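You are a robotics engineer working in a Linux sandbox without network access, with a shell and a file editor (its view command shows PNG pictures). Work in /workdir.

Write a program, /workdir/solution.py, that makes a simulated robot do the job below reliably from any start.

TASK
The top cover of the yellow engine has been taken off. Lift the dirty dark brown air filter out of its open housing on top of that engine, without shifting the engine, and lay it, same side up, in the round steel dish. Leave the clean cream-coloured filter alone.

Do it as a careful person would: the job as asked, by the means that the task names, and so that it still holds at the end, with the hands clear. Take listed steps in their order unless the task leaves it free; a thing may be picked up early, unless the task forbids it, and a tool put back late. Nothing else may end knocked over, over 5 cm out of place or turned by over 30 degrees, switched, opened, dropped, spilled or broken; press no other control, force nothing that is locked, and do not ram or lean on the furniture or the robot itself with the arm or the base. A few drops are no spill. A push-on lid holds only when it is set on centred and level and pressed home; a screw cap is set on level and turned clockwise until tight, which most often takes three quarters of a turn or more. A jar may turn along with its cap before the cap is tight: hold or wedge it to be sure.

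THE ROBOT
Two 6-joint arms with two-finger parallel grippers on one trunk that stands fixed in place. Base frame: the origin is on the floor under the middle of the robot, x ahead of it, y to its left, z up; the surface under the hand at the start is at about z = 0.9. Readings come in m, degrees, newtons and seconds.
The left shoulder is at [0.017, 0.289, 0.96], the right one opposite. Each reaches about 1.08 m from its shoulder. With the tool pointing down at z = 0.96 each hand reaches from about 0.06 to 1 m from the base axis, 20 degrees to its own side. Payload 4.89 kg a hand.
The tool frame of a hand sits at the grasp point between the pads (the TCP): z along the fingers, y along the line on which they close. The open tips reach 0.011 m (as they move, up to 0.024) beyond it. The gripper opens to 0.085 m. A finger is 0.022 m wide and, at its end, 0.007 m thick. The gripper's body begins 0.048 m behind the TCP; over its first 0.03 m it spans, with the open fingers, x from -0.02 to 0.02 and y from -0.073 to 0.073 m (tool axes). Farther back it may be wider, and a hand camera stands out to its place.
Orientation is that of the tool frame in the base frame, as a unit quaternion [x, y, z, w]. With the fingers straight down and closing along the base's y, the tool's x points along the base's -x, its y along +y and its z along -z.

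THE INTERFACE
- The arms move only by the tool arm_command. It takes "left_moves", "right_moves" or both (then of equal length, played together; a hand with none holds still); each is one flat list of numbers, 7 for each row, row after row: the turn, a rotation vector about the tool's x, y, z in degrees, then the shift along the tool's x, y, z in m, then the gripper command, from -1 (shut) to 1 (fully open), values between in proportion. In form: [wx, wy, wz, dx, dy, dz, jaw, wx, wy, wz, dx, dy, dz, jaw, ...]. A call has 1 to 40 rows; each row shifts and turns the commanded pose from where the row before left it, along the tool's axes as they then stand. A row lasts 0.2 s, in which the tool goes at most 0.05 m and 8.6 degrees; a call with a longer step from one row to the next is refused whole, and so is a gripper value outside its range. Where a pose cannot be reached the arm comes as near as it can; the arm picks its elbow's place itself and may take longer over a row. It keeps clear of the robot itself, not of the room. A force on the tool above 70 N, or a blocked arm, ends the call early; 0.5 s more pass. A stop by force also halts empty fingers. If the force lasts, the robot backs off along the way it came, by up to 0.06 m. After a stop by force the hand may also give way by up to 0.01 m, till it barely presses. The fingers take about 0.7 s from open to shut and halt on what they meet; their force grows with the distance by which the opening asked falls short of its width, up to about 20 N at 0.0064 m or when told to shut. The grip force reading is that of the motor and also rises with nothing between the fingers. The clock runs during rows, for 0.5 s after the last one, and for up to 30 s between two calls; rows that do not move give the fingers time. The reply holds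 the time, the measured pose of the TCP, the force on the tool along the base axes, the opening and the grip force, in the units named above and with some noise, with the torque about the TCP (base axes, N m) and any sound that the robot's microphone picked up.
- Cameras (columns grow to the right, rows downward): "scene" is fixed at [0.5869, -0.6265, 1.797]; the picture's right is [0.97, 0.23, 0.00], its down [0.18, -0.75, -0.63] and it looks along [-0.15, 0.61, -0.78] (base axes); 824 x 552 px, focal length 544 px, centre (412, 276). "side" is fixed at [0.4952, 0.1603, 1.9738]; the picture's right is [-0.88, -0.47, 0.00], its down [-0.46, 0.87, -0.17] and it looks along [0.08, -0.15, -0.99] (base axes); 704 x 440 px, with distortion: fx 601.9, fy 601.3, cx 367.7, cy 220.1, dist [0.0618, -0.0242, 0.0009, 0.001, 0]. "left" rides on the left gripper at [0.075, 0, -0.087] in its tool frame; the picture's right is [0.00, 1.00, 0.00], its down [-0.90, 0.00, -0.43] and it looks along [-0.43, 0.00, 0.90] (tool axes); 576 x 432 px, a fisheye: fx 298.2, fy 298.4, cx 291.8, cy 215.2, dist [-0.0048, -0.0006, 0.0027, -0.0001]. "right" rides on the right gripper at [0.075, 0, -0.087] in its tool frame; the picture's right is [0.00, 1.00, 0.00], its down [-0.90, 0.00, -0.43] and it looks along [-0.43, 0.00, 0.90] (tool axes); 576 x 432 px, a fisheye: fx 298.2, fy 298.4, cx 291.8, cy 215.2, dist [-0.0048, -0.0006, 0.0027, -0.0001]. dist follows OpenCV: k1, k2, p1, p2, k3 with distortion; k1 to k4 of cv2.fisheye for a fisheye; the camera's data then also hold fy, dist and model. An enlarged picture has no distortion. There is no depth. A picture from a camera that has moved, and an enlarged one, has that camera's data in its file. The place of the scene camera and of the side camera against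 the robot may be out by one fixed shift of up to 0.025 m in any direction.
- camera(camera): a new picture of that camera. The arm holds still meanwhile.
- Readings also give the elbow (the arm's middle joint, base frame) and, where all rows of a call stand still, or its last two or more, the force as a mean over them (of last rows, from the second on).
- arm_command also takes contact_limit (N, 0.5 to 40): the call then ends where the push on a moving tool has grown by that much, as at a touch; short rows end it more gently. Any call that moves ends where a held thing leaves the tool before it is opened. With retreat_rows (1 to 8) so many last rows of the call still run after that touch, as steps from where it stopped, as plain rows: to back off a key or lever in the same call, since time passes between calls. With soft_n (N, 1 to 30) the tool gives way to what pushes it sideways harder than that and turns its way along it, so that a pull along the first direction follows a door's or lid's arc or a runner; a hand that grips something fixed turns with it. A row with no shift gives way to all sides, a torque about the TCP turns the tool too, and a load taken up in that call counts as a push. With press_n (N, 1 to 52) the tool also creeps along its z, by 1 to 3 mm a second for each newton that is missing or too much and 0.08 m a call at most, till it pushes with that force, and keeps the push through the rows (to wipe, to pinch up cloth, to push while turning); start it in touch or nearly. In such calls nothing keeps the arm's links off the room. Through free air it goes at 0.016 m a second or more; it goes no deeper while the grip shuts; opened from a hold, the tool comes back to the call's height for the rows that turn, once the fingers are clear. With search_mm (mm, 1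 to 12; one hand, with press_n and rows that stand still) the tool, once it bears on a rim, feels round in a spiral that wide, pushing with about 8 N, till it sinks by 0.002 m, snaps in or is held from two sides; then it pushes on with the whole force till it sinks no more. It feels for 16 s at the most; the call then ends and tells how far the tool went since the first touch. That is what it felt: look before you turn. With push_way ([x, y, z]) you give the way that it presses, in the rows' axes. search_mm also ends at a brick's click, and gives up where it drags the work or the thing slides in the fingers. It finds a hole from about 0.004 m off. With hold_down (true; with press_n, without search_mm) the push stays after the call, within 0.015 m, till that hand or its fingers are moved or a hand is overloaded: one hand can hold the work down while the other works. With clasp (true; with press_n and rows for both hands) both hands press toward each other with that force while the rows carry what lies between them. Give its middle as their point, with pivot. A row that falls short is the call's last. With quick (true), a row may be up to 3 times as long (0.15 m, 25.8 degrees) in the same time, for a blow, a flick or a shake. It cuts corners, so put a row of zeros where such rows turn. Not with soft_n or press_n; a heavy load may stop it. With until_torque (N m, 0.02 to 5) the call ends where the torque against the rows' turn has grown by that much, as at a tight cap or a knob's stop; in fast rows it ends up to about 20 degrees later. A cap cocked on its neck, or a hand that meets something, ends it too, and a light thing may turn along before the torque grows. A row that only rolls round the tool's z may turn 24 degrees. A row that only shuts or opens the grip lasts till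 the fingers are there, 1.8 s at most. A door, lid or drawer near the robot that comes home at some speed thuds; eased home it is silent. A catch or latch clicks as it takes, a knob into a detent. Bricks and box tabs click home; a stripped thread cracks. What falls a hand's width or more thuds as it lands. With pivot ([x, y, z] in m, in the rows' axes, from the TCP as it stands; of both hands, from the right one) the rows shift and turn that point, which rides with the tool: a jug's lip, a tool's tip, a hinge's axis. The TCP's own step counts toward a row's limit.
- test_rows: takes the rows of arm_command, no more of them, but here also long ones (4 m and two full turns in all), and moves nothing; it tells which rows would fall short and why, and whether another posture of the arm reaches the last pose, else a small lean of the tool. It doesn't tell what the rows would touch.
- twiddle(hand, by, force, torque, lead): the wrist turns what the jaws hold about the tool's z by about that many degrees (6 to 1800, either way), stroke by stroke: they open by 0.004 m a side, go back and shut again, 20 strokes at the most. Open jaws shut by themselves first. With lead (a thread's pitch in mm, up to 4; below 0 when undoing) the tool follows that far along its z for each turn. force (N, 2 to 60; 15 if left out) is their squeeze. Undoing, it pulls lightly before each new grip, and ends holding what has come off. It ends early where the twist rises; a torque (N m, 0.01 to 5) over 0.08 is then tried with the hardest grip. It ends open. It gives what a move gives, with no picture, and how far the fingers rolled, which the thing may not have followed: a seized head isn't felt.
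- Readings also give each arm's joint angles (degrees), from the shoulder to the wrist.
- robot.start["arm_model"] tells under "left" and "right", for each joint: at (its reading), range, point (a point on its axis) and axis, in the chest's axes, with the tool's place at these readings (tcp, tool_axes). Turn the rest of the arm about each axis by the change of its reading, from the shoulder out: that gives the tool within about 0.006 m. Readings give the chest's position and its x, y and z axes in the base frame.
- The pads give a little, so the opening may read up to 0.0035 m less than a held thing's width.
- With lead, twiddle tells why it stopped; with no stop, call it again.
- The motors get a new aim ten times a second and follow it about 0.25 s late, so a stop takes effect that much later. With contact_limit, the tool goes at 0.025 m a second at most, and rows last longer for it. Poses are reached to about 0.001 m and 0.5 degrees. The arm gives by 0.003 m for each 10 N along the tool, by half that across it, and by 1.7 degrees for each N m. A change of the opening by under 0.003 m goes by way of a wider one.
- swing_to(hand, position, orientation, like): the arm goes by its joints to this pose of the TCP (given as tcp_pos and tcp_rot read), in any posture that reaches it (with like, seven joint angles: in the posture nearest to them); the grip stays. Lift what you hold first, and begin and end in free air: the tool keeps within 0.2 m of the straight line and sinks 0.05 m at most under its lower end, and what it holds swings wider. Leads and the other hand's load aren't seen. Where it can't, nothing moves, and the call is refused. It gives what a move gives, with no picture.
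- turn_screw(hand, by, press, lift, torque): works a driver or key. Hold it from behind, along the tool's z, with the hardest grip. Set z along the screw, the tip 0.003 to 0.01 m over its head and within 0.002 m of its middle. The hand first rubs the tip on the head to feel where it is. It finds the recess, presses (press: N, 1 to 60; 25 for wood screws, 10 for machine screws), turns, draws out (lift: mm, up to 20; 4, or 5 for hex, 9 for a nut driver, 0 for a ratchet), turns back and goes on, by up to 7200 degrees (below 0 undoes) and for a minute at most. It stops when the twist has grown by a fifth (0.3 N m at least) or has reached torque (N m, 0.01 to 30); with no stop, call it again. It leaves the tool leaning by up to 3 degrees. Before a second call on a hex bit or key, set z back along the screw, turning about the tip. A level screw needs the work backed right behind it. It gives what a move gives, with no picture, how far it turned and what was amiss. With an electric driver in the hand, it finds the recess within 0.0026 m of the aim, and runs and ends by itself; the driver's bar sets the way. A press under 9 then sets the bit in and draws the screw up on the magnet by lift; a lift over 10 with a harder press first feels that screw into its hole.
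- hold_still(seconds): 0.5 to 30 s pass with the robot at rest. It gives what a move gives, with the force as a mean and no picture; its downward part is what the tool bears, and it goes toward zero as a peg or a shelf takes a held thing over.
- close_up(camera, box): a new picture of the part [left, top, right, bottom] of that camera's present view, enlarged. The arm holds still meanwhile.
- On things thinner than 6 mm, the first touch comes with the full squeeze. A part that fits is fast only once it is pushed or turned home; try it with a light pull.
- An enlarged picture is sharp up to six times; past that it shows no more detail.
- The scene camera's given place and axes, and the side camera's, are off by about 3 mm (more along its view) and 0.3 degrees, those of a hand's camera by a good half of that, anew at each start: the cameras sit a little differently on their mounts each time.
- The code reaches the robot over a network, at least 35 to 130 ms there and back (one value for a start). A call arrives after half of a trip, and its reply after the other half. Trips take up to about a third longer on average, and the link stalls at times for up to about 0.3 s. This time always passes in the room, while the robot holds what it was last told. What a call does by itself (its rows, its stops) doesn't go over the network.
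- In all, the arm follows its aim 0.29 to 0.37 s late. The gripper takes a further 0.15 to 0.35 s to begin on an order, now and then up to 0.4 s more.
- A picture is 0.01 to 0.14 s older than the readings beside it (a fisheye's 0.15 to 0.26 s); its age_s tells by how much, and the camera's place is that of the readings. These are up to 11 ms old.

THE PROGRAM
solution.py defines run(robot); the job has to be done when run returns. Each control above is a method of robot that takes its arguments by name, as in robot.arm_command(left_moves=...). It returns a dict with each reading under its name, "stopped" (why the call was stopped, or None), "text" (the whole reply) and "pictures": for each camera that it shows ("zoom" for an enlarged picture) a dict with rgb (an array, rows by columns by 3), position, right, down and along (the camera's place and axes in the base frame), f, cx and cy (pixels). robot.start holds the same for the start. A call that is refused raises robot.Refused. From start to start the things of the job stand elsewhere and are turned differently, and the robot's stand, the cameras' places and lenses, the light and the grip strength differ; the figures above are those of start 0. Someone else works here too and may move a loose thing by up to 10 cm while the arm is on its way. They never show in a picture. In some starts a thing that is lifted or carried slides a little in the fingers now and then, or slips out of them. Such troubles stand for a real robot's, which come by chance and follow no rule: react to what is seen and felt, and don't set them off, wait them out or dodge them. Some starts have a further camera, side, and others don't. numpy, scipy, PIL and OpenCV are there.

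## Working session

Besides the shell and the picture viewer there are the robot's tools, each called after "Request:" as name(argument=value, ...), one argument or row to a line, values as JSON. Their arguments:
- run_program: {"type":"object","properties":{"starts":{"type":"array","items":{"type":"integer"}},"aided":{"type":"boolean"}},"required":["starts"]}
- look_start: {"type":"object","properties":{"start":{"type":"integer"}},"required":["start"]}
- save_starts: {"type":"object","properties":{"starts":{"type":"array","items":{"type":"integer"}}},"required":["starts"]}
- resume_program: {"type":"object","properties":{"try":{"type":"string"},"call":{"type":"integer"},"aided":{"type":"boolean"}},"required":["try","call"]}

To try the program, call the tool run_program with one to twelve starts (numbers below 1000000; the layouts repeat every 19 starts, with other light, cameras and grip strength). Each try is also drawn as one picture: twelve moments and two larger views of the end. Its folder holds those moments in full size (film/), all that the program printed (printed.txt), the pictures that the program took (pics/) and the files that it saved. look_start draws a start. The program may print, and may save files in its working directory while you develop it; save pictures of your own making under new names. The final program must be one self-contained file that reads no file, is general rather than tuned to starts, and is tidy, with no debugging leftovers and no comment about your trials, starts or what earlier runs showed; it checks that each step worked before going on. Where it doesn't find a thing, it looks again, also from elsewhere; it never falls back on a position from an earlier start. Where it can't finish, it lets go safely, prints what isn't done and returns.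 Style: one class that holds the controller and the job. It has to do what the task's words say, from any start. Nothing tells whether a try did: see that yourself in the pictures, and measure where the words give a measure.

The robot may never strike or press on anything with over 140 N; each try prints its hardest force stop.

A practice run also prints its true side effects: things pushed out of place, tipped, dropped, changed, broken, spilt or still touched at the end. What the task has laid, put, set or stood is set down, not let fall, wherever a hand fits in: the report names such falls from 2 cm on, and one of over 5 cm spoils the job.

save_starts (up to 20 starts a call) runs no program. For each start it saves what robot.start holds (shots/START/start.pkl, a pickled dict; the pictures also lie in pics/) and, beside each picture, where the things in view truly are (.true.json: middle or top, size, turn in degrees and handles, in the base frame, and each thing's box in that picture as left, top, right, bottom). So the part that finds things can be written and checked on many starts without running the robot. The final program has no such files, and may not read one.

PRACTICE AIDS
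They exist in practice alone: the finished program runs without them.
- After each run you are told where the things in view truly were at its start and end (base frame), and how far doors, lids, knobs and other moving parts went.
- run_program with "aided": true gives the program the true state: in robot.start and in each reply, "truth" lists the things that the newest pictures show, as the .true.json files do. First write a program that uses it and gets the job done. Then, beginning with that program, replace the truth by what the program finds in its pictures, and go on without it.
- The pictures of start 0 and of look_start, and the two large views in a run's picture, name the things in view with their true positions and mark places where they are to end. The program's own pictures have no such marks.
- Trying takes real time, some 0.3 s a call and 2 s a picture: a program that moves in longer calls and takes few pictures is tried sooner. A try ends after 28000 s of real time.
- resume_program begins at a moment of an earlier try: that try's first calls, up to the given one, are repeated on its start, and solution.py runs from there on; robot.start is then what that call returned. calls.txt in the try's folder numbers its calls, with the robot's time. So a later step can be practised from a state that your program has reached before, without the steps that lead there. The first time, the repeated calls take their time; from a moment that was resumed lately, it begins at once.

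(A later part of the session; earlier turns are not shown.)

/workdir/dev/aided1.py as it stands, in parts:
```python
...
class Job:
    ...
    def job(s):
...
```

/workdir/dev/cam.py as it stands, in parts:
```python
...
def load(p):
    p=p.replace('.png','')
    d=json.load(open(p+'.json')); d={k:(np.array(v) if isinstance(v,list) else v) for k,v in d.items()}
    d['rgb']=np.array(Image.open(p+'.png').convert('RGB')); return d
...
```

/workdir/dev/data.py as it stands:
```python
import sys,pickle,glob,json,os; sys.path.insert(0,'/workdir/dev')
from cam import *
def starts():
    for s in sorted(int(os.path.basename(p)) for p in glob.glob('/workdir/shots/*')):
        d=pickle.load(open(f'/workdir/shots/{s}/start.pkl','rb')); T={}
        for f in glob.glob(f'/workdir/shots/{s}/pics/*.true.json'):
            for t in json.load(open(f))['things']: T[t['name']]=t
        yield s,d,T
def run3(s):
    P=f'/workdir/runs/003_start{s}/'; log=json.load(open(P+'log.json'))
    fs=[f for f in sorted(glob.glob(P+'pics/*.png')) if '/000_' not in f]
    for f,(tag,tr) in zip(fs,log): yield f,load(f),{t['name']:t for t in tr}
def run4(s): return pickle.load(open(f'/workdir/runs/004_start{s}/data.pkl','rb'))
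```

View /workdir/pics/m1.png

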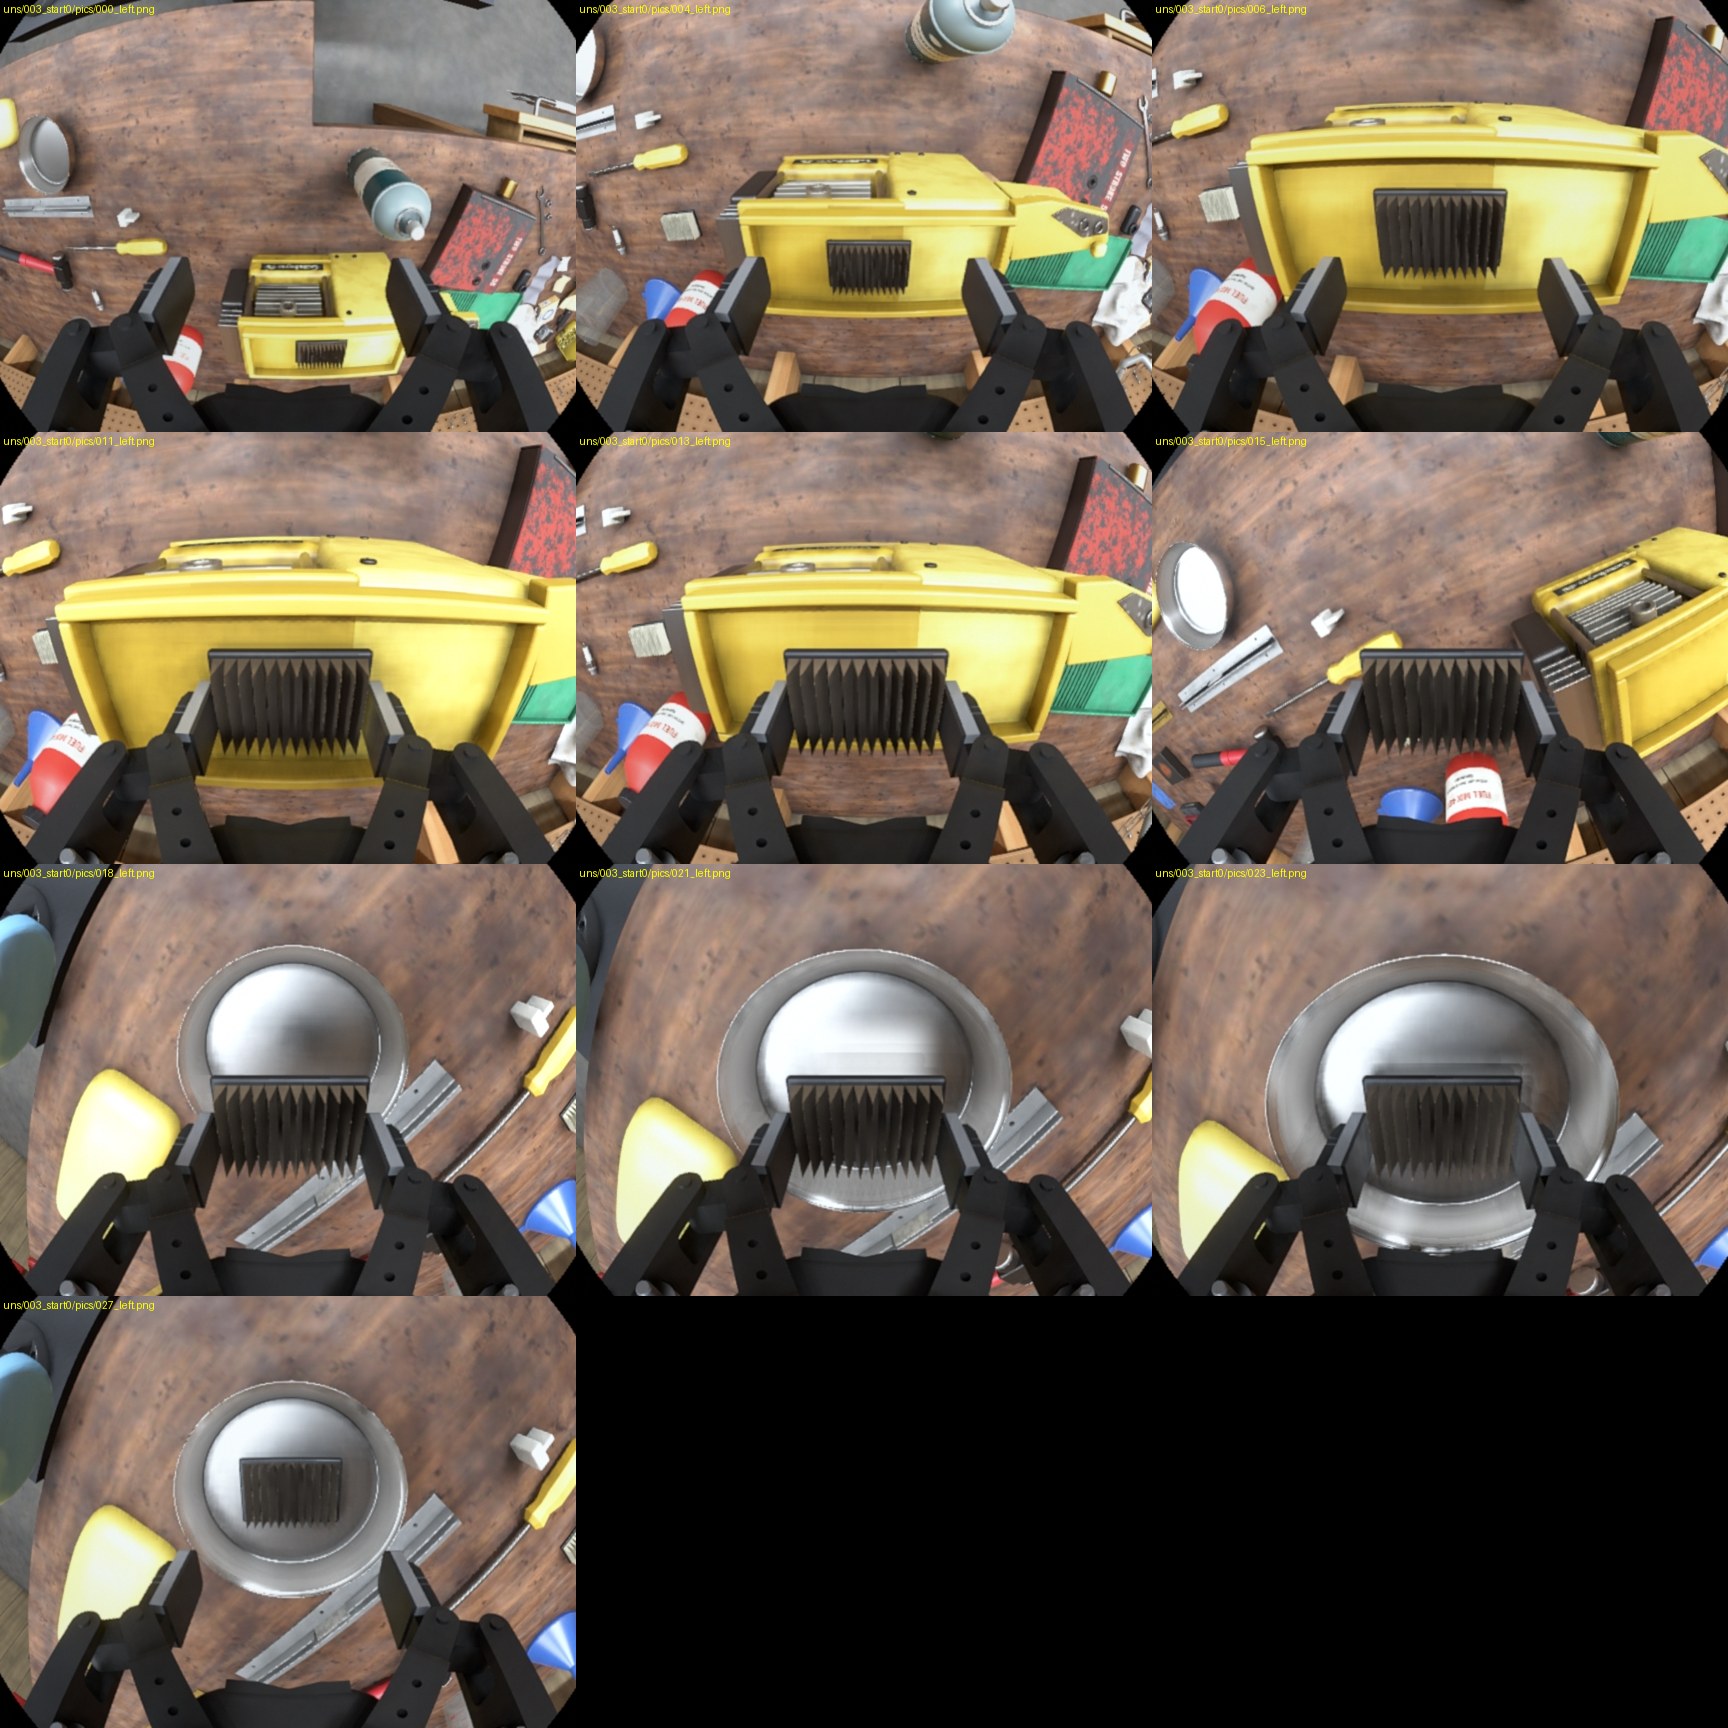

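View /workdir/start0/pics/000_scene.png

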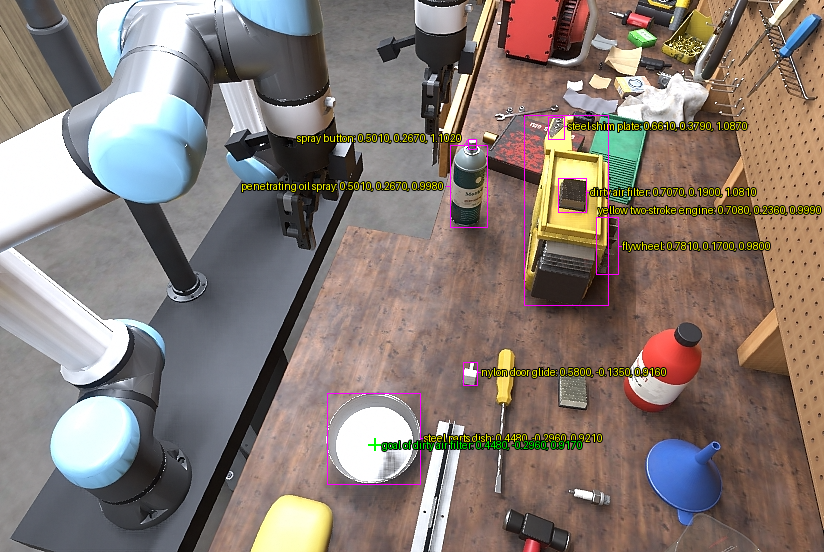

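```bash
cd /workdir; python3 -c "
import pickle
d=pickle.load(open('shots/0/start.pkl','rb'))
print([k for k in d]); 
m=d['arm_model']; print(m.keys())
for h in ('left','right'):
    print(h, type(m[h]))
    for k,v in m[h].items():
        if isinstance(v,list) and isinstance(v[0],dict):
            for j in v: print('  ',j)
        else: print(' ',k,v)
print(d['chest position'],d['chest axes'],d['left_joint angles'])
print({k:type(v) for k,v in d['pictures']['left'].items()})
import glob
for s in range(20):
    d=pickle.load(open(f'shots/{s}/start.pkl','rb')); print(s,list(d['pictures']),d['left_tcp_pos'],d['right_tcp_pos'],d['chest position'],d['pictures']['scene'].get('model'),d['pictures']['left'].get('model'),d['pictures']['left']['rgb'].shape, d['pictures']['left']['f'])
"
```

```text
['stopped', 'text', 'clock', 'left_tcp_pos', 'left_tcp_rot', 'left_force', 'left_torque', 'left_gripper_width', 'left_grasp_force', 'left_joint angles', 'left_elbow', 'right_tcp_pos', 'right_tcp_rot', 'right_force', 'right_torque', 'right_gripper_width', 'right_grasp_force', 'right_joint angles', 'right_elbow', 'chest position', 'chest axes', 'pictures', 'arm_model']
dict_keys(['left', 'right'])
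left <class 'dict'>
  at [18.34, -3.06, 0.0, 77.72, 74.69, 89.98, 18.35]
  range [[-170.0, 170.0], [-95.0, 112.0], [0.0, 0.0], [2.0, 164.0], [-66.0, 273.0], [-170.0, 170.0], [-175.0, 175.0]]
  point [[0.06, 0.42, 0.0], [0.0166, 0.289, 0.0], [0.0166, 0.289, 0.0], [0.0363, 0.4205, 0.4244], [0.3951, 0.3016, 0.5281], [0.3552, 0.181, 0.5281], [0.4501, 0.1495, 0.4282]]
  axis [[0.0, 0.0, -1.0], [0.3146, 0.9492, 0.0], [0.0, 0.0, 0.0], [0.3146, 0.9492, 0.0], [-0.3146, -0.9492, 0.0], [0.9492, -0.3146, 0.0005], [-0.0004, 0.0004, 1.0]]
  slides [False, False, False, False, False, False, False]
  tcp [0.4502, 0.1494, 0.2861]
  tool_axes [[-1.0, -0.0002, -0.0004], [-0.0002, 1.0, -0.0004], [0.0004, -0.0004, -1.0]]
right <class 'dict'>
  at [21.82, -12.56, 0.0, 80.69, 68.16, 89.86, 21.85]
  range [[-170.0, 170.0], [-95.0, 112.0], [0.0, 0.0], [2.0, 164.0], [-66.0, 273.0], [-170.0, 170.0], [-175.0, 175.0]]
  point [[0.06, -0.42, 0.0], [0.0087, -0.2919, 0.0], [0.0087, -0.2919, 0.0], [-0.0284, -0.4479, 0.4148], [0.3093, -0.3126, 0.5608], [0.2621, -0.1947, 0.5608], [0.3549, -0.1573, 0.4609]]
  axis [[0.0, 0.0, 1.0], [-0.3717, 0.9283, 0.0], [0.0, 0.0, 0.0], [-0.3717, 0.9283, 0.0], [0.3717, -0.9283, 0.0], [-0.9283, -0.3717, -0.0006], [-0.0003, 0.0025, -1.0]]
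  slides [False, False, False, False, False, False, False]
  tcp [0.3549, -0.157, 0.3189]
  tool_axes [[-1.0, 0.0005, 0.0003], [0.0005, 1.0, 0.0025], [-0.0003, 0.0025, -1.0]]
[-0.0001, 0.0001, 0.96] [[1.0, 0.0, 0.0], [0.0, 1.0, 0.0], [0.0, 0.0, 1.0]] [18.3, -3.1, 0.0, 77.7, 74.7, 90.0, 18.3]
{'position': <class 'numpy.ndarray'>, 'right': <class 'numpy.ndarray'>, 'down': <class 'numpy.ndarray'>, 'along': <class 'numpy.ndarray'>, 'f': <class 'float'>, 'cx': <class 'float'>, 'cy': <class 'float'>, 'fy': <class 'float'>, 'dist': <class 'numpy.ndarray'>, 'model': <class 'str'>, 'age_s': <class 'float'>, 'rgb': <class 'numpy.ndarray'>}
0 ['scene', 'right', 'left', 'side'] [0.4501, 0.1495, 1.2462] [0.3551, -0.1571, 1.2788] [-0.0001, 0.0001, 0.96] None fisheye (432, 576, 3) 298.2
1 ['scene', 'right', 'left', 'side'] [0.3377, 0.1909, 1.3394] [0.375, -0.1002, 1.2985] [-0.0001, 0.0001, 0.9602] None fisheye (432, 576, 3) 298.2
2 ['scene', 'right', 'left', 'side'] [0.3527, 0.1617, 1.302] [0.3681, -0.1225, 1.3192] [-0.0, 0.0001, 0.9599] None fisheye (432, 576, 3) 298.2
3 ['scene', 'right', 'left', 'side'] [0.3388, 0.1892, 1.3105] [0.3838, -0.0558, 1.2461] [-0.0001, -0.0001, 0.96] None fisheye (432, 576, 3) 298.2
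4 ['scene', 'right', 'left', 'side'] [0.3319, 0.2007, 1.3214] [0.3686, -0.1215, 1.2666] [0.0001, -0.0001, 0.96] None fisheye (432, 576, 3) 298.2
5 ['scene', 'right', 'left', 'side'] [0.349, 0.1696, 1.3024] [0.3763, -0.0953, 1.2737] [-0.0001, 0.0001, 0.9602] None fisheye (432, 576, 3) 298.2
6 ['scene', 'right', 'left', 'side'] [0.4612, 0.3186, 1.2459] [0.3814, -0.0687, 1.2459] [-0.0001, -0.0002, 0.9598] None fisheye (432, 576, 3) 298.2
7 ['scene', 'right', 'left', 'side'] [0.4241, 0.2126, 1.2459] [0.3719, -0.1104, 1.2964] [0.0001, 0.0001, 0.9598] None fisheye (432, 576, 3) 298.2
8 ['scene', 'right', 'left', 'side'] [0.3811, 0.074, 1.303] [0.4244, -0.2116, 1.2791] [-0.0002, 0.0001, 0.9599] None fisheye (432, 576, 3) 298.2
9 ['scene', 'right', 'left', 'side'] [0.3657, 0.1303, 1.3126] [0.3663, -0.1282, 1.3108] [-0.0001, -0.0001, 0.9601] None fisheye (432, 576, 3) 298.2
10 ['scene', 'right', 'left', 'side'] [0.4927, 0.2676, 1.2459] [0.3809, -0.0735, 1.246] [0.0, 0.0002, 0.96] None fisheye (432, 576, 3) 298.2
11 ['scene', 'right', 'left', 'side'] [0.3232, 0.2147, 1.3275] [0.37, -0.1174, 1.268] [0.0, -0.0, 0.96] None fisheye (432, 576, 3) 298.2
12 ['scene', 'right', 'left', 'side'] [0.4798, 0.2899, 1.246] [0.3738, -0.1039, 1.27] [0.0002, 0.0, 0.96] None fisheye (432, 576, 3) 298.2
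13 ['scene', 'right', 'left', 'side'] [0.3583, 0.6255, 1.3103] [0.3681, -0.1229, 1.2678] [0.0001, 0.0002, 0.96] None fisheye (432, 576, 3) 298.2
14 ['scene', 'right', 'left', 'side'] [0.357, 0.152, 1.3146] [0.4372, -0.1832, 1.2457] [0.0001, -0.0002, 0.96] None fisheye (432, 576, 3) 298.2
15 ['scene', 'right', 'left', 'side'] [0.4128, 0.2337, 1.2852] [0.3536, -0.16, 1.3003] [0.0, 0.0001, 0.96] None fisheye (432, 576, 3) 298.2
16 ['scene', 'right', 'left', 'side'] [0.4215, 0.2173, 1.2671] [0.3611, -0.1421, 1.2818] [0.0001, 0.0, 0.9602] None fisheye (432, 576, 3) 298.2
17 ['scene', 'right', 'left', 'side'] [0.3735, 0.609, 1.273] [0.3583, -0.1495, 1.2763] [0.0002, -0.0002, 0.96] None fisheye (432, 576, 3) 298.2
18 ['scene', 'right', 'left', 'side'] [0.4874, 0.2768, 1.246] [0.3691, -0.1204, 1.3132] [-0.0001, 0.0001, 0.96] None fisheye (432, 576, 3) 298.2
19 ['scene', 'right', 'left', 'side'] [0.3809, 0.5939, 1.2462] [0.3348, -0.1954, 1.3296] [0.0001, -0.0, 0.96] None fisheye (432, 576, 3) 298.2
```

```bash
mkdir -p /workdir/dev/parts; cd /workdir/dev; cat > parts/a_head.py <<'EOF'
"""Move the dirty air filter from the engine's open housing into the steel dish."""
import itertools

import cv2
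import numpy as np
from scipy import ndimage
from scipy.spatial.transform import Rotation as Rot


class FilterJob:
    """Controller and job. A pose is a pair (position, Rotation) in the base frame."""

    # Sizes of the things, in m. Heights are above the bench.
    BENCH = 0.9
    TRAY_FLOOR, TRAY_TOP = 0.171, 0.187
    TRAY_INSIDE, TRAY_OUTSIDE = (0.102, 0.043), (0.109, 0.050)
    ENGINE_HALF_WIDTH, ENGINE_ENDS, ENGINE_TOP = 0.068, (0.16, 0.235), 0.2
    DISH_FLOOR, DISH_RIM = 0.014, 0.042
    DISH_FLOOR_RADIUS, DISH_RADIUS = 0.062, 0.074
    # The filter's own axes: x along its length, z from its black frame to its pleats.
    FILTER_HALF = np.array([0.035, 0.024, 0.010])
    FILTER_CORNERS = np.array([
        (x * i, y * j, z) for i in (-1, 1) for j in (-1, 1)
        for x, y, z in ((0.035, 0.024, -0.010), (0.035, 0.024, -0.005), (0.029, 0.021, 0.010))])
    PLEAT_PITCH = 0.0058

    OPEN = 0.085
    DOWN = Rot.from_quat([0, 1, 0, 0])
    UP = np.array([0.0, 0.0, 1.0])
    AREA = (0.15, 1.05, -0.6, 0.6)
    CELL = 0.002

EOF
cat > parts/c_geo.py <<'EOF'
    # ------------------------------------------------------------------ shape of the robot

    @staticmethod
    def tip(width):
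        """How far the finger tips stand beyond the TCP at an opening."""
        swing = (width / 2 - 0.0049) / 0.0572
        return 0.0572 * np.sqrt(1 - swing ** 2) - 0.0321

    @staticmethod
    def box(low, high, step):
        """Points on the faces of a box."""
        axes = [np.linspace(a, b, int(np.ceil(abs(b - a) / step)) + 1) for a, b in zip(low, high)]
        points = np.array(list(itertools.product(*axes)))
        return points[(np.isclose(points, low) | np.isclose(points, high)).any(1)]

    def finger_parts(self, width):
        """Point sets of both fingers' thin ends and pads, in the tool frame."""
        y, z = width / 2, self.tip(width)
        return [self.box((-0.011, side * y, z - back), (0.011, side * (y + thick), z - front), 0.0055)
                for side in (-1, 1) for thick, back, front in ((0.007, 0.006, 0), (0.013, 0.04, 0.006))]

    def body_parts(self, width):
        """Point sets of the knuckles, the gripper's body and what is mounted on it."""
        y, z = width / 2, self.tip(width)
        boxes = [((-0.02, side * (y - 0.004), -0.06), (0.02, side * (y + 0.024), z - 0.04)) for side in (-1, 1)]
        boxes += [((-0.02, -0.075, -0.105), (0.02, 0.075, -0.046)),
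                  ((-0.053, -0.02, -0.12), (-0.02, 0.02, -0.085)),
                  ((-0.04, -0.04, -0.2), (0.04, 0.04, -0.105)),
                  ((0.04, -0.025, -0.12), (0.1, 0.025, -0.085))]
        return [self.box(low, high, 0.012) for low, high in boxes]

    def chain(self, hand, angles):
        """Joint points, joint axes and tool pose of an arm at these joint angles (degrees)."""
        model = self.model[hand]
        turn, shift, points, axes = self.chest_turn, self.chest_place, [], []
        for point, axis, angle in zip(model["point"], model["axis"], np.radians(angles - model["at"])):
            points.append(turn @ point + shift)
            axes.append(turn @ axis)
            turn = turn @ cv2.Rodrigues(axis * angle)[0]
            shift = points[-1] - turn @ point
        return np.array(points), np.array(axes), turn @ model["tcp"] + shift, turn @ model["tool_axes"].T

    def links(self, hand, angles):
        """Points along the middle of the arm's links."""
        points, _, tcp, tool = self.chain(hand, angles)
        knots = [*points[1:6], tcp - 0.242 * tool[:, 2], tcp - 0.17 * tool[:, 2]]
        return np.concatenate([np.linspace(a, b, int(np.linalg.norm(b - a) / 0.03) + 2)
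                               for a, b in zip(knots, knots[1:])])

EOF
cat > parts/d_pic.py <<'EOF'
    # ------------------------------------------------------------------ pictures

    @staticmethod
    def project(pic, points):
        """Pixel coordinates of points; those that the lens can't see land outside the picture."""
        axes = np.array([pic["right"], pic["down"], pic["along"]], np.float32)
        x, y, z = np.moveaxis((points - pic["position"]).astype(np.float32) @ axes.T, -1, 0)
        radius = np.hypot(x, y) + 1e-9
        angle = np.arctan2(radius, z)
        k = pic.get("dist", np.zeros(5)).tolist()
        if pic.get("model") == "fisheye":
            t = angle ** 2
            scale = angle * (1 + t * (k[0] + t * (k[1] + t * (k[2] + t * k[3])))) / radius
            a, b, seen = x * scale, y * scale, angle < 1.3
        else:
            a, b, seen = x / np.maximum(z, 1e-3), y / np.maximum(z, 1e-3), angle < 0.95
            t = a * a + b * b
            gain = 1 + t * (k[0] + t * (k[1] + t * k[4]))
            a, b = (a * gain + 2 * k[2] * a * b + k[3] * (t + 2 * a * a),
                    b * gain + 2 * k[3] * a * b + k[2] * (t + 2 * b * b))
        pixels = np.stack([pic["f"] * a + pic["cx"], pic.get("fy", pic["f"]) * b + pic["cy"]], -1)
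        return np.where(seen[..., None], pixels, -9999).astype(np.float32)

    def sample(self, pic, points, layer="tone"):
        """Values of a picture's layer at a two-dimensional array of points; NaN where unseen."""
        return cv2.remap(pic[layer], self.project(pic, points), None, cv2.INTER_LINEAR,
                         borderMode=cv2.BORDER_CONSTANT, borderValue=(np.nan,) * 3)

    @staticmethod
    def grid(area, step, z):
        """A level array of points over (x from, x to, y from, y to)."""
        x, y = np.meshgrid(np.arange(area[0], area[1], step), np.arange(area[2], area[3], step), indexing="ij")
        return np.stack([x, y, np.full_like(x, z)], -1)

    def develop(self, pic, camera):
        """Add the layer 'tone' (log brightness, log red/green, log green/blue), NaN where the robot is in the way."""
        pic = dict(pic)
        rgb = cv2.GaussianBlur(pic["rgb"].astype(np.float32), (0, 0), 0.8) + 4
        red, green, blue = np.moveaxis(np.log(rgb), -1, 0)
        tone = np.stack([np.log(rgb.mean(-1)), red - green, green - blue], -1)
        hidden = np.zeros(red.shape, np.uint8)
        for hand in ("left", "right"):
            place, turn = self.pose(hand)
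            width = self.state[hand + "_gripper_width"]
            parts = self.finger_parts(width) + self.body_parts(width)[:3 if camera == hand else None]
            parts = [place + turn.apply(part) for part in parts]
            if camera != hand:
                ball = self.box((-0.05,) * 3, (0.05,) * 3, 0.1)
                parts += [middle + ball for middle in self.links(hand, self.joints(hand))]
            for part in parts:
                pixels = self.project(pic, part)
                pixels = pixels[pixels[:, 0] > -9999].astype(np.int32)
                if len(pixels) > 2:
                    cv2.fillConvexPoly(hidden, cv2.convexHull(pixels), 1)
        if pic.get("model") == "fisheye":
            rows, columns = np.indices(red.shape)
            hidden[np.hypot(columns - pic["cx"], rows - pic["cy"]) > 1.03 * pic["f"]] = 1
        tone[cv2.dilate(hidden, np.ones((7, 7), np.uint8)) > 0] = np.nan
        pic["tone"] = tone
        return pic

EOF
cat > parts/b_state.py <<'EOF'
    def __init__(self, robot):
        self.robot = robot
        self.state = start = robot.start
        self.model = {hand: {key: np.array(value, float) for key, value in start["arm_model"][hand].items()}
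                      for hand in ("left", "right")}
        self.chest_place, self.chest_turn = np.array(start["chest position"]), np.array(start["chest axes"]).T

    def pose(self, hand):
        return np.array(self.state[hand + "_tcp_pos"]), Rot.from_quat(self.state[hand + "_tcp_rot"])

    def joints(self, hand):
        return np.array(self.state[hand + "_joint angles"])

EOF
cat > build.sh <<'EOF'
cd /workdir/dev; cat parts/*.py > job.py
EOF
sh build.sh
cat > h.py <<'EOF'
import sys,time,types; sys.path.insert(0,'/workdir/dev')
from data import *
from job import FilterJob as J, Rot
def mk(d): return J(types.SimpleNamespace(start=d))
def save(ims,out,cols):
    h=max(i.shape[0] for i in ims); w=max(i.shape[1] for i in ims)
    W=np.zeros((h*((len(ims)+cols-1)//cols),w*cols,3),np.uint8)
    for k,i in enumerate(ims): W[k//cols*h:k//cols*h+i.shape[0],k%cols*w:k%cols*w+i.shape[1]]=i
    Image.fromarray(W).save('/workdir/pics/'+out)
def state_for(j,pic,width,hand='left'):
    "fake readings for a stored hand-camera picture"
    A=np.array([pic['right'],pic['down'],pic['along']]); T=np.array([[0,1,0],[-.9027,0,-.4304],[-.4304,0,.9027]])
    R=Rot.from_matrix(A.T@T); p=pic['position']-R.apply([.075,0,-.087])
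    j.state=dict(j.state); j.state.update({hand+'_tcp_pos':p,hand+'_tcp_rot':R.as_quat(),hand+'_gripper_width':width,'right_tcp_pos':[0.2,-0.7,1.28],'right_joint angles':[-45,-12,0,80,68,90,21]})
EOF
cat > t4.py <<'EOF'
from h import *
S=list(starts()); ims=[]
def show(p):
    im=p['rgb'].copy(); m=np.isnan(p['tone'][...,0]); im[m]=im[m]//2+np.array([0,100,0],np.uint8); return cv2.resize(im,(576,432))
s,d,T=S[0]; j=mk(d); t=time.time()
for c in ('scene','side','left'): ims.append(show(j.develop(d['pictures'][c],c)))
print(time.time()-t)
for h in('left','right'): print(j.chain(h,j.joints(h))[2],j.pose(h)[0])
L=list(run3(0))
for k,w in ((1,.085),(3,.064),(5,.064)):
    state_for(j,L[k][1],w); ims.append(show(j.develop(L[k][1],'left')))
save(ims,'m2.png',3)
EOF
python3 t4.py
```

```text
0.31620121002197266
[0.45021135 0.14988703 1.24660239] [0.4501 0.1495 1.2462]
[ 0.35488902 -0.15718597  1.27914809] [ 0.3551 -0.1571  1.2788]
```

View /workdir/pics/m2.png

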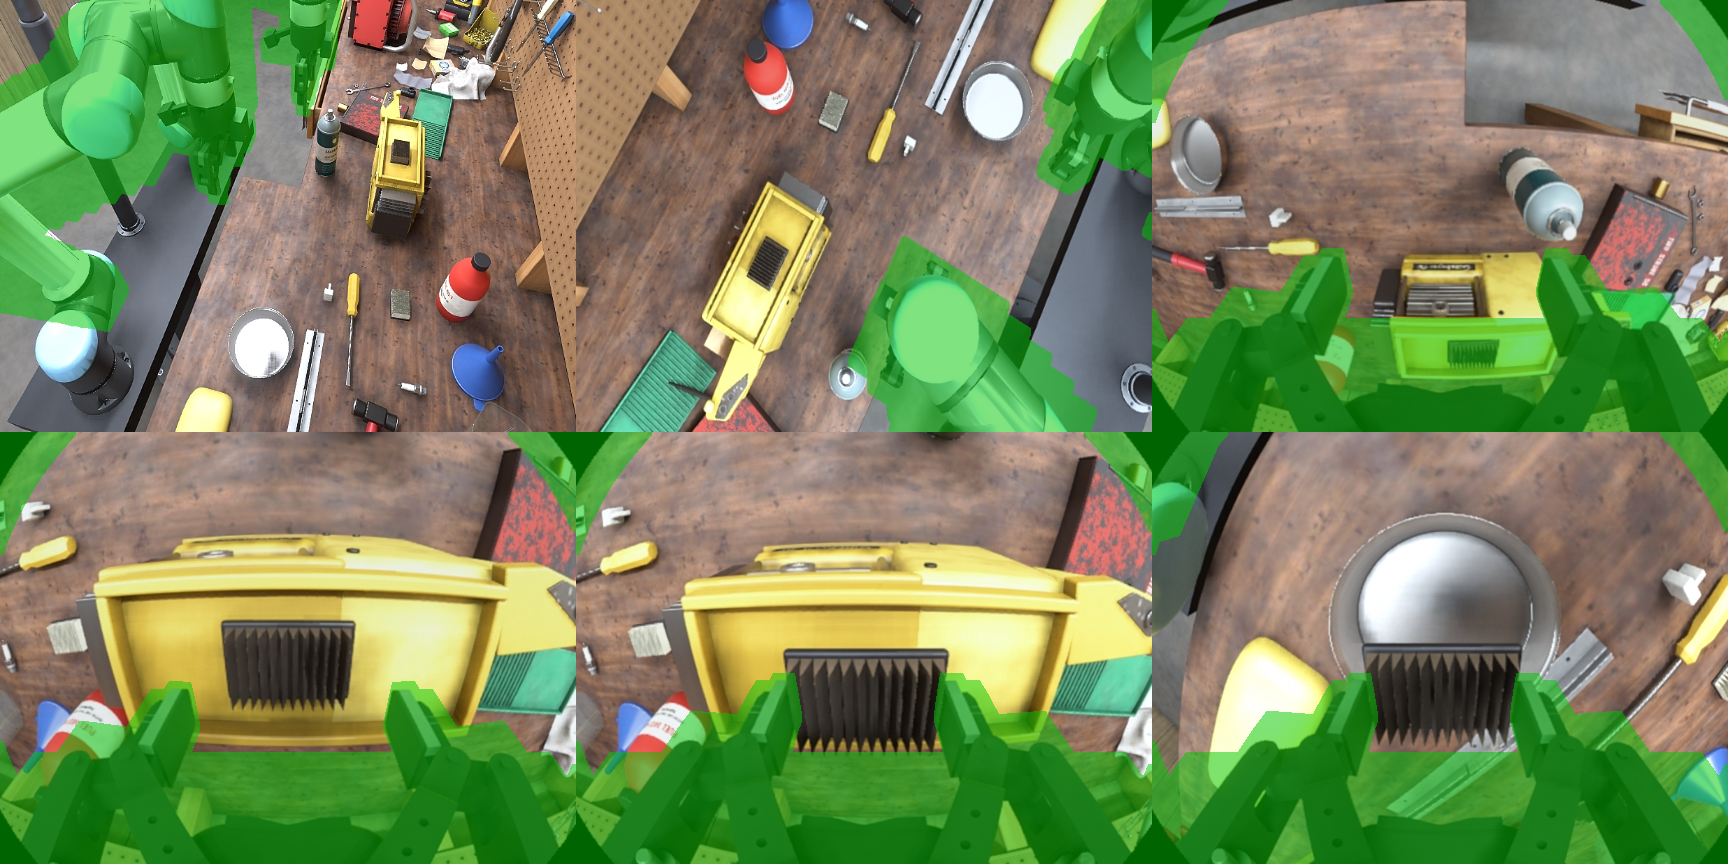

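```bash
cd /workdir/dev; python3 - <<'EOF'
import re
p='parts/c_geo.py'; s=open(p).read()
a=s.index('        boxes = [((-0.02, side * (y - 0.004)'); b=s.index('        return [self.box(low, high, 0.012)')
s=s[:a]+'''        boxes = [((-0.02, side * inner, back), (0.02, side * outer, front)) for side in (-1, 1)
                 for inner, outer, back, front in ((y - 0.004, y + 0.022, -0.05, z - 0.04),
                                                   (y - 0.012, y + 0.033, -0.07, z - 0.052),
                                                   (0.015, 0.072, -0.105, -0.07))]
        boxes += [((-0.03, -0.03, -0.105), (0.03, 0.03, -0.064)),
                  ((-0.053, -0.02, -0.12), (-0.02, 0.02, -0.085)),
                  ((-0.04, -0.04, -0.2), (0.04, 0.04, -0.105)),
                  ((0.04, -0.025, -0.12), (0.1, 0.025, -0.085))]
'''+s[b:]
open(p,'w').write(s)
p='parts/d_pic.py'; s=open(p).read()
s=s.replace('[:3 if camera == hand else None]','[:-3 if camera == hand else None]')
s=s.replace('''        pic["tone"] = tone
        return pic
''','''        pic["tone"] = tone
        return pic

    def bench_tone(self, pic):
        """The usual tone of the bench's wood in a picture."""
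        tone = self.sample(pic, self.grid(self.AREA, 0.01, self.BENCH)).reshape(-1, 3)
        wood = tone[(tone[:, 1] > 0.08) & (tone[:, 1] < 0.45) & (np.abs(tone[:, 2] - 0.15) < 0.25)]
        return np.median(wood, 0) if len(wood) > 20 else np.array([4.8, 0.2, 0.15])

    @staticmethod
    def yellow(tone):
        """How yellow a tone is, from 0 to 1."""
        return np.clip((tone[..., 2] - np.abs(tone[..., 1] - 0.1) - 0.2) / 0.2, 0, 1)

    @staticmethod
    def climb(score, start, spread, rounds=10, size=120):
        """Raise a score that takes many parameter rows at once; gives the best row and its score."""
        random = np.random.default_rng(0)
        best, spread = np.array(start, float), np.array(spread, float)
        middle = best
        for _ in range(rounds):
            rows = np.vstack([best, middle, middle + spread * random.standard_normal((size, len(best)))])
            values = score(rows)
            elite = rows[np.argsort(-values)[:size // 8]]
            best, middle, spread = elite[0], elite.mean(0), 0.4 * spread + 0.7 * elite.std(0)
        return best, values.max()

''')
open(p,'w').write(s)
EOF
cat > parts/e_find.py <<'EOF'
    # ------------------------------------------------------------------ finding the housing and the dish

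    def spot_housing(self, pics):
        """Rough place of the housing: a dark patch of the filter's size with yellow all round it, or None."""
        step = 0.004
        points = self.grid(self.AREA, step, self.BENCH + self.TRAY_TOP)
        radius = np.hypot(*np.mgrid[-13:14, -13:14]) * step
        disc, ring = radius < 0.017, (radius > 0.038) & (radius < 0.05)
        maps = []
        for pic in pics:
            tone = self.sample(pic, points)
            yellow = np.nan_to_num(self.yellow(tone))
            dark = (tone[..., 0] < self.bench_tone(pic)[0] - 0.1) * (1 - yellow)
            maps.append(cv2.filter2D(dark, -1, disc / disc.sum()) * cv2.filter2D(yellow, -1, ring / ring.sum()) ** 2)
        agreed = sum(ndimage.maximum_filter(one, 11) for one in maps)
        score = np.max(maps, 0) * (agreed > 0.9 * agreed.max())
        best = np.unravel_index(score.argmax(), score.shape)
        return points[best] if score[best] > 0.25 else None

    def housing_score(self, pics, rows, band):
        """How well rows of (x, y, yaw) lay the housing's outline on a border of yellow."""
        length, width = self.TRAY_OUTSIDE
        along = np.linspace(-0.9, 0.9, 24)
        border = np.array([(t * length, side * width) for side in (-1, 1) for t in along]
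                          + [(side * length, t * width) for side in (-1, 1) for t in along])
        outward = np.repeat([(0, -1), (0, 1), (-1, 0), (1, 0)], len(along), 0)
        total = 0
        for pic, (offset, sign) in itertools.product(pics, ((-band, 1), (band, -0.6))):
            flat = (border + offset * outward) @ (1, 1j) * np.exp(1j * rows[:, 2:]) + (rows[:, :2] @ (1, 1j))[:, None]
            points = np.stack([flat.real, flat.imag, np.full(flat.shape, self.BENCH + self.TRAY_TOP)], -1)
            total = total + sign * np.nan_to_num(self.yellow(self.sample(pic, points)), nan=0.5).mean(1)
        return total / len(pics)

    def fit_housing(self, pics, near):
        """The housing's pose, its x toward the engine's handle, or None."""
        rows = np.array([(*point[:2], yaw) for yaw in np.radians(np.arange(0, 180, 6))
                         for point in self.grid((-0.07, 0.071, -0.07, 0.071), 0.007, 0).reshape(-1, 3) + near])
        row = rows[self.housing_score(pics, rows, 0.008).argmax()]
        for band in (0.005, 0.002):
            row, score = self.climb(lambda many: self.housing_score(pics, many, band), row, (band, band, 8 * band))
        place, turn = np.array([*row[:2], self.BENCH]), Rot.from_euler("z", row[2])
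        beyond = self.grid((0.125, 0.2, -0.05, 0.05), 0.005, self.TRAY_TOP - 0.005).reshape(-1, 3)
        ends = np.stack([place + turn.apply(beyond * (end, 1, 1)) for end in (1, -1)])
        handle = sum(np.nansum(self.yellow(self.sample(pic, ends)), 1) for pic in pics).argmax()
        self.dbg=score
        return (place, turn * Rot.from_euler("z", np.pi * handle)) if score > 0.5 else None

    def dish_score(self, pic, rows, band):
        """How well rows of (x, y) lay the dish's rim between grey steel inside and another colour outside."""
        angles = np.linspace(0, 2 * np.pi, 60, endpoint=False)
        ring = np.stack([np.cos(angles), np.sin(angles), 0 * angles], -1)
        middles = np.insert(rows, 2, self.BENCH + self.DISH_RIM, 1)[:, None]
        inside, outside = (self.sample(pic, middles + (self.DISH_RADIUS + offset) * ring) for offset in (-band, band))
        colour = [np.hypot(tone[..., 1] - 0.02, 0.5 * (tone[..., 2] - 0.04)) for tone in (inside, outside)]
        steps = np.tanh((colour[1] - colour[0]) / 0.07) * np.clip((0.22 - colour[0]) / 0.1, 0, 1)
        return np.nansum(steps, 1) / np.maximum(np.isfinite(steps).sum(1), 0.6 * len(angles))

    def fit_dish(self, pic, area):
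        """Middle of the dish on the bench, and how sure that is."""
        rows = self.grid(area, 0.007, 0)[..., :2].reshape(-1, 2)
        row = rows[self.dish_score(pic, rows, 0.006).argmax()]
        row, score = self.climb(lambda many: self.dish_score(pic, many, 0.005) + self.dish_score(pic, many, 0.002),
                                row, (0.004, 0.004), rounds=6)
        return np.array([*row, self.BENCH]), score / 2

EOF
sh build.sh
cat > t5.py <<'EOF'
from h import *
np.set_printoptions(precision=1,suppress=True,linewidth=200)
for s,d,T in starts():
    j=mk(d); P={c:j.develop(p,c) for c,p in d['pictures'].items()}
    f=np.array(T['dirty air filter']['centre']); D=np.array(T['steel parts dish']['centre']); t=time.time()
    o=f'{s:2d}'
    for cs in (['scene'],['scene','left','right'],list(P)):
        h=j.spot_housing([P[c] for c in cs]); o+=' '+str(None if h is None else ((h-f)[:2]*1000).round())
    for c in P:
        m,sc=j.fit_dish(P[c],j.AREA); o+=f' | {c[:2]} {sc:.2f} {((m-D)[:2]*1000).round()}'
    print(o,round(time.time()-t,1))
EOF
python3 t5.py
```

```text
 0 [-1. 10.] [-17. -14.] [-1. -6.] | sc 0.35 [-6. 10.] | ri 0.79 [-5. -0.] | le 0.78 [-1.  5.] | si 0.35 [184. 723.] 1.8
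 1 [ 7. -2.] [ -9. -10.] [ 3. -2.] | sc 0.60 [-0. -3.] | ri 0.83 [-1. -2.] | le 0.85 [ 2. -4.] | si 0.37 [4. 5.] 1.9
 2 [ 1. -2.] [ 1. -2.] [1. 2.] | sc 0.77 [-4. -5.] | ri 0.88 [-1. -1.] | le 0.75 [-3. -1.] | si 0.83 [2. 6.] 1.9
 3 [  3. -14.] [-21.  -6.] [-1. -6.] | sc 0.45 [-2. -6.] | ri 0.69 [-1.  1.] | le 0.90 [-0.  1.] | si 0.61 [  1. -11.] 2.0
 4 [5. 2.] [-23.  -6.] [ 9. -6.] | sc 0.45 [-0. 16.] | ri 0.89 [-3. -6.] | le 0.85 [-1.  2.] | si 0.41 [ 7. -5.] 2.1
 5 [-3. -2.] [-3. -2.] [-7.  2.] | sc 0.60 [-7. -2.] | ri 0.87 [-2.  1.] | le 0.85 [-3. -0.] | si 0.65 [-5.  5.] 2.3
 6 [ 3. -6.] [ 3. -6.] [ 3. -6.] | sc 0.32 [  1. 554.] | ri 0.80 [-3. -4.] | le 0.82 [ 0. -2.] | si 0.32 [201. 584.] 2.3
 7 [  7. -20.] [  7. -20.] [ 3. -4.] | sc 0.55 [3. 6.] | ri 0.87 [-3. -4.] | le 0.82 [-1. -2.] | si 0.72 [ 9. -3.] 2.3
 8 [1. 4.] [-19. -16.] [ 5. -4.] | sc 0.49 [2. 6.] | ri 0.88 [-0. -1.] | le 0.70 [-2. -3.] | si 0.73 [  5. -10.] 2.3
 9 [5. 0.] [-19.  -4.] [9. 0.] | sc 0.67 [ 4. -5.] | ri 0.91 [-1. -1.] | le 0.83 [-2.  1.] | si 0.39 [154. 276.] 2.4
10 [-3.  2.] [-15.   2.] [-7. -6.] | sc 0.32 [  7. -11.] | ri 0.86 [-0. -1.] | le 0.82 [4. 2.] | si 0.79 [-3. -6.] 2.6
11 [-5. -6.] [-5. -6.] [-5. -6.] | sc 0.55 [ -8. -12.] | ri 0.90 [-5. -1.] | le 0.88 [-3. -2.] | si 0.70 [-4.  1.] 2.6
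12 [11. 10.] [-9. 10.] [ 7. -2.] | sc 0.56 [ 4. 14.] | ri 0.74 [-2. -1.] | le 0.83 [3. 3.] | si 0.68 [ 4. -3.] 2.2
13 [15. -6.] [15. -6.] [-9. -6.] | sc 0.72 [ 13. -16.] | ri 0.90 [-1.  1.] | le 0.35 [289. 327.] | si 0.67 [ -8. -12.] 2.7
14 [ -3. -12.] [-23.  -8.] [-11.   0.] | sc 0.43 [-16.  14.] | ri 0.92 [0. 2.] | le 0.80 [ 4. -2.] | si 0.83 [-7. -4.] 2.4
15 [ -1. -22.] [ -1. -22.] [ -1. -14.] | sc 0.36 [ 62. 666.] | ri 0.89 [-4. -1.] | le 0.82 [ 2. -2.] | si 0.70 [-4. -3.] 2.5
16 [13. 16.] [-3. 12.] [5. 4.] | sc 0.55 [ 9. 18.] | ri 0.90 [ 2. -1.] | le 0.70 [-3.  0.] | si 0.78 [4. 1.] 2.3
17 [-7. -4.] [-7. -4.] [-3. -8.] | sc 0.50 [-12.   6.] | ri 0.75 [-2. -0.] | le 0.43 [288. 258.] | si 0.88 [ -2. -12.] 2.5
18 [ 11. -14.] [ 3. -6.] [-1.  6.] | sc 0.54 [5. 9.] | ri 0.81 [ 0. -1.] | le 0.73 [0. 0.] | si 0.79 [3. 4.] 2.1
19 [  3. -22.] [  3. -22.] [  3. -22.] | sc 0.62 [ -4. -38.] | ri 0.75 [-2. -1.] | le 0.38 [166. 419.] | si 0.81 [  2. -18.] 2.0
```

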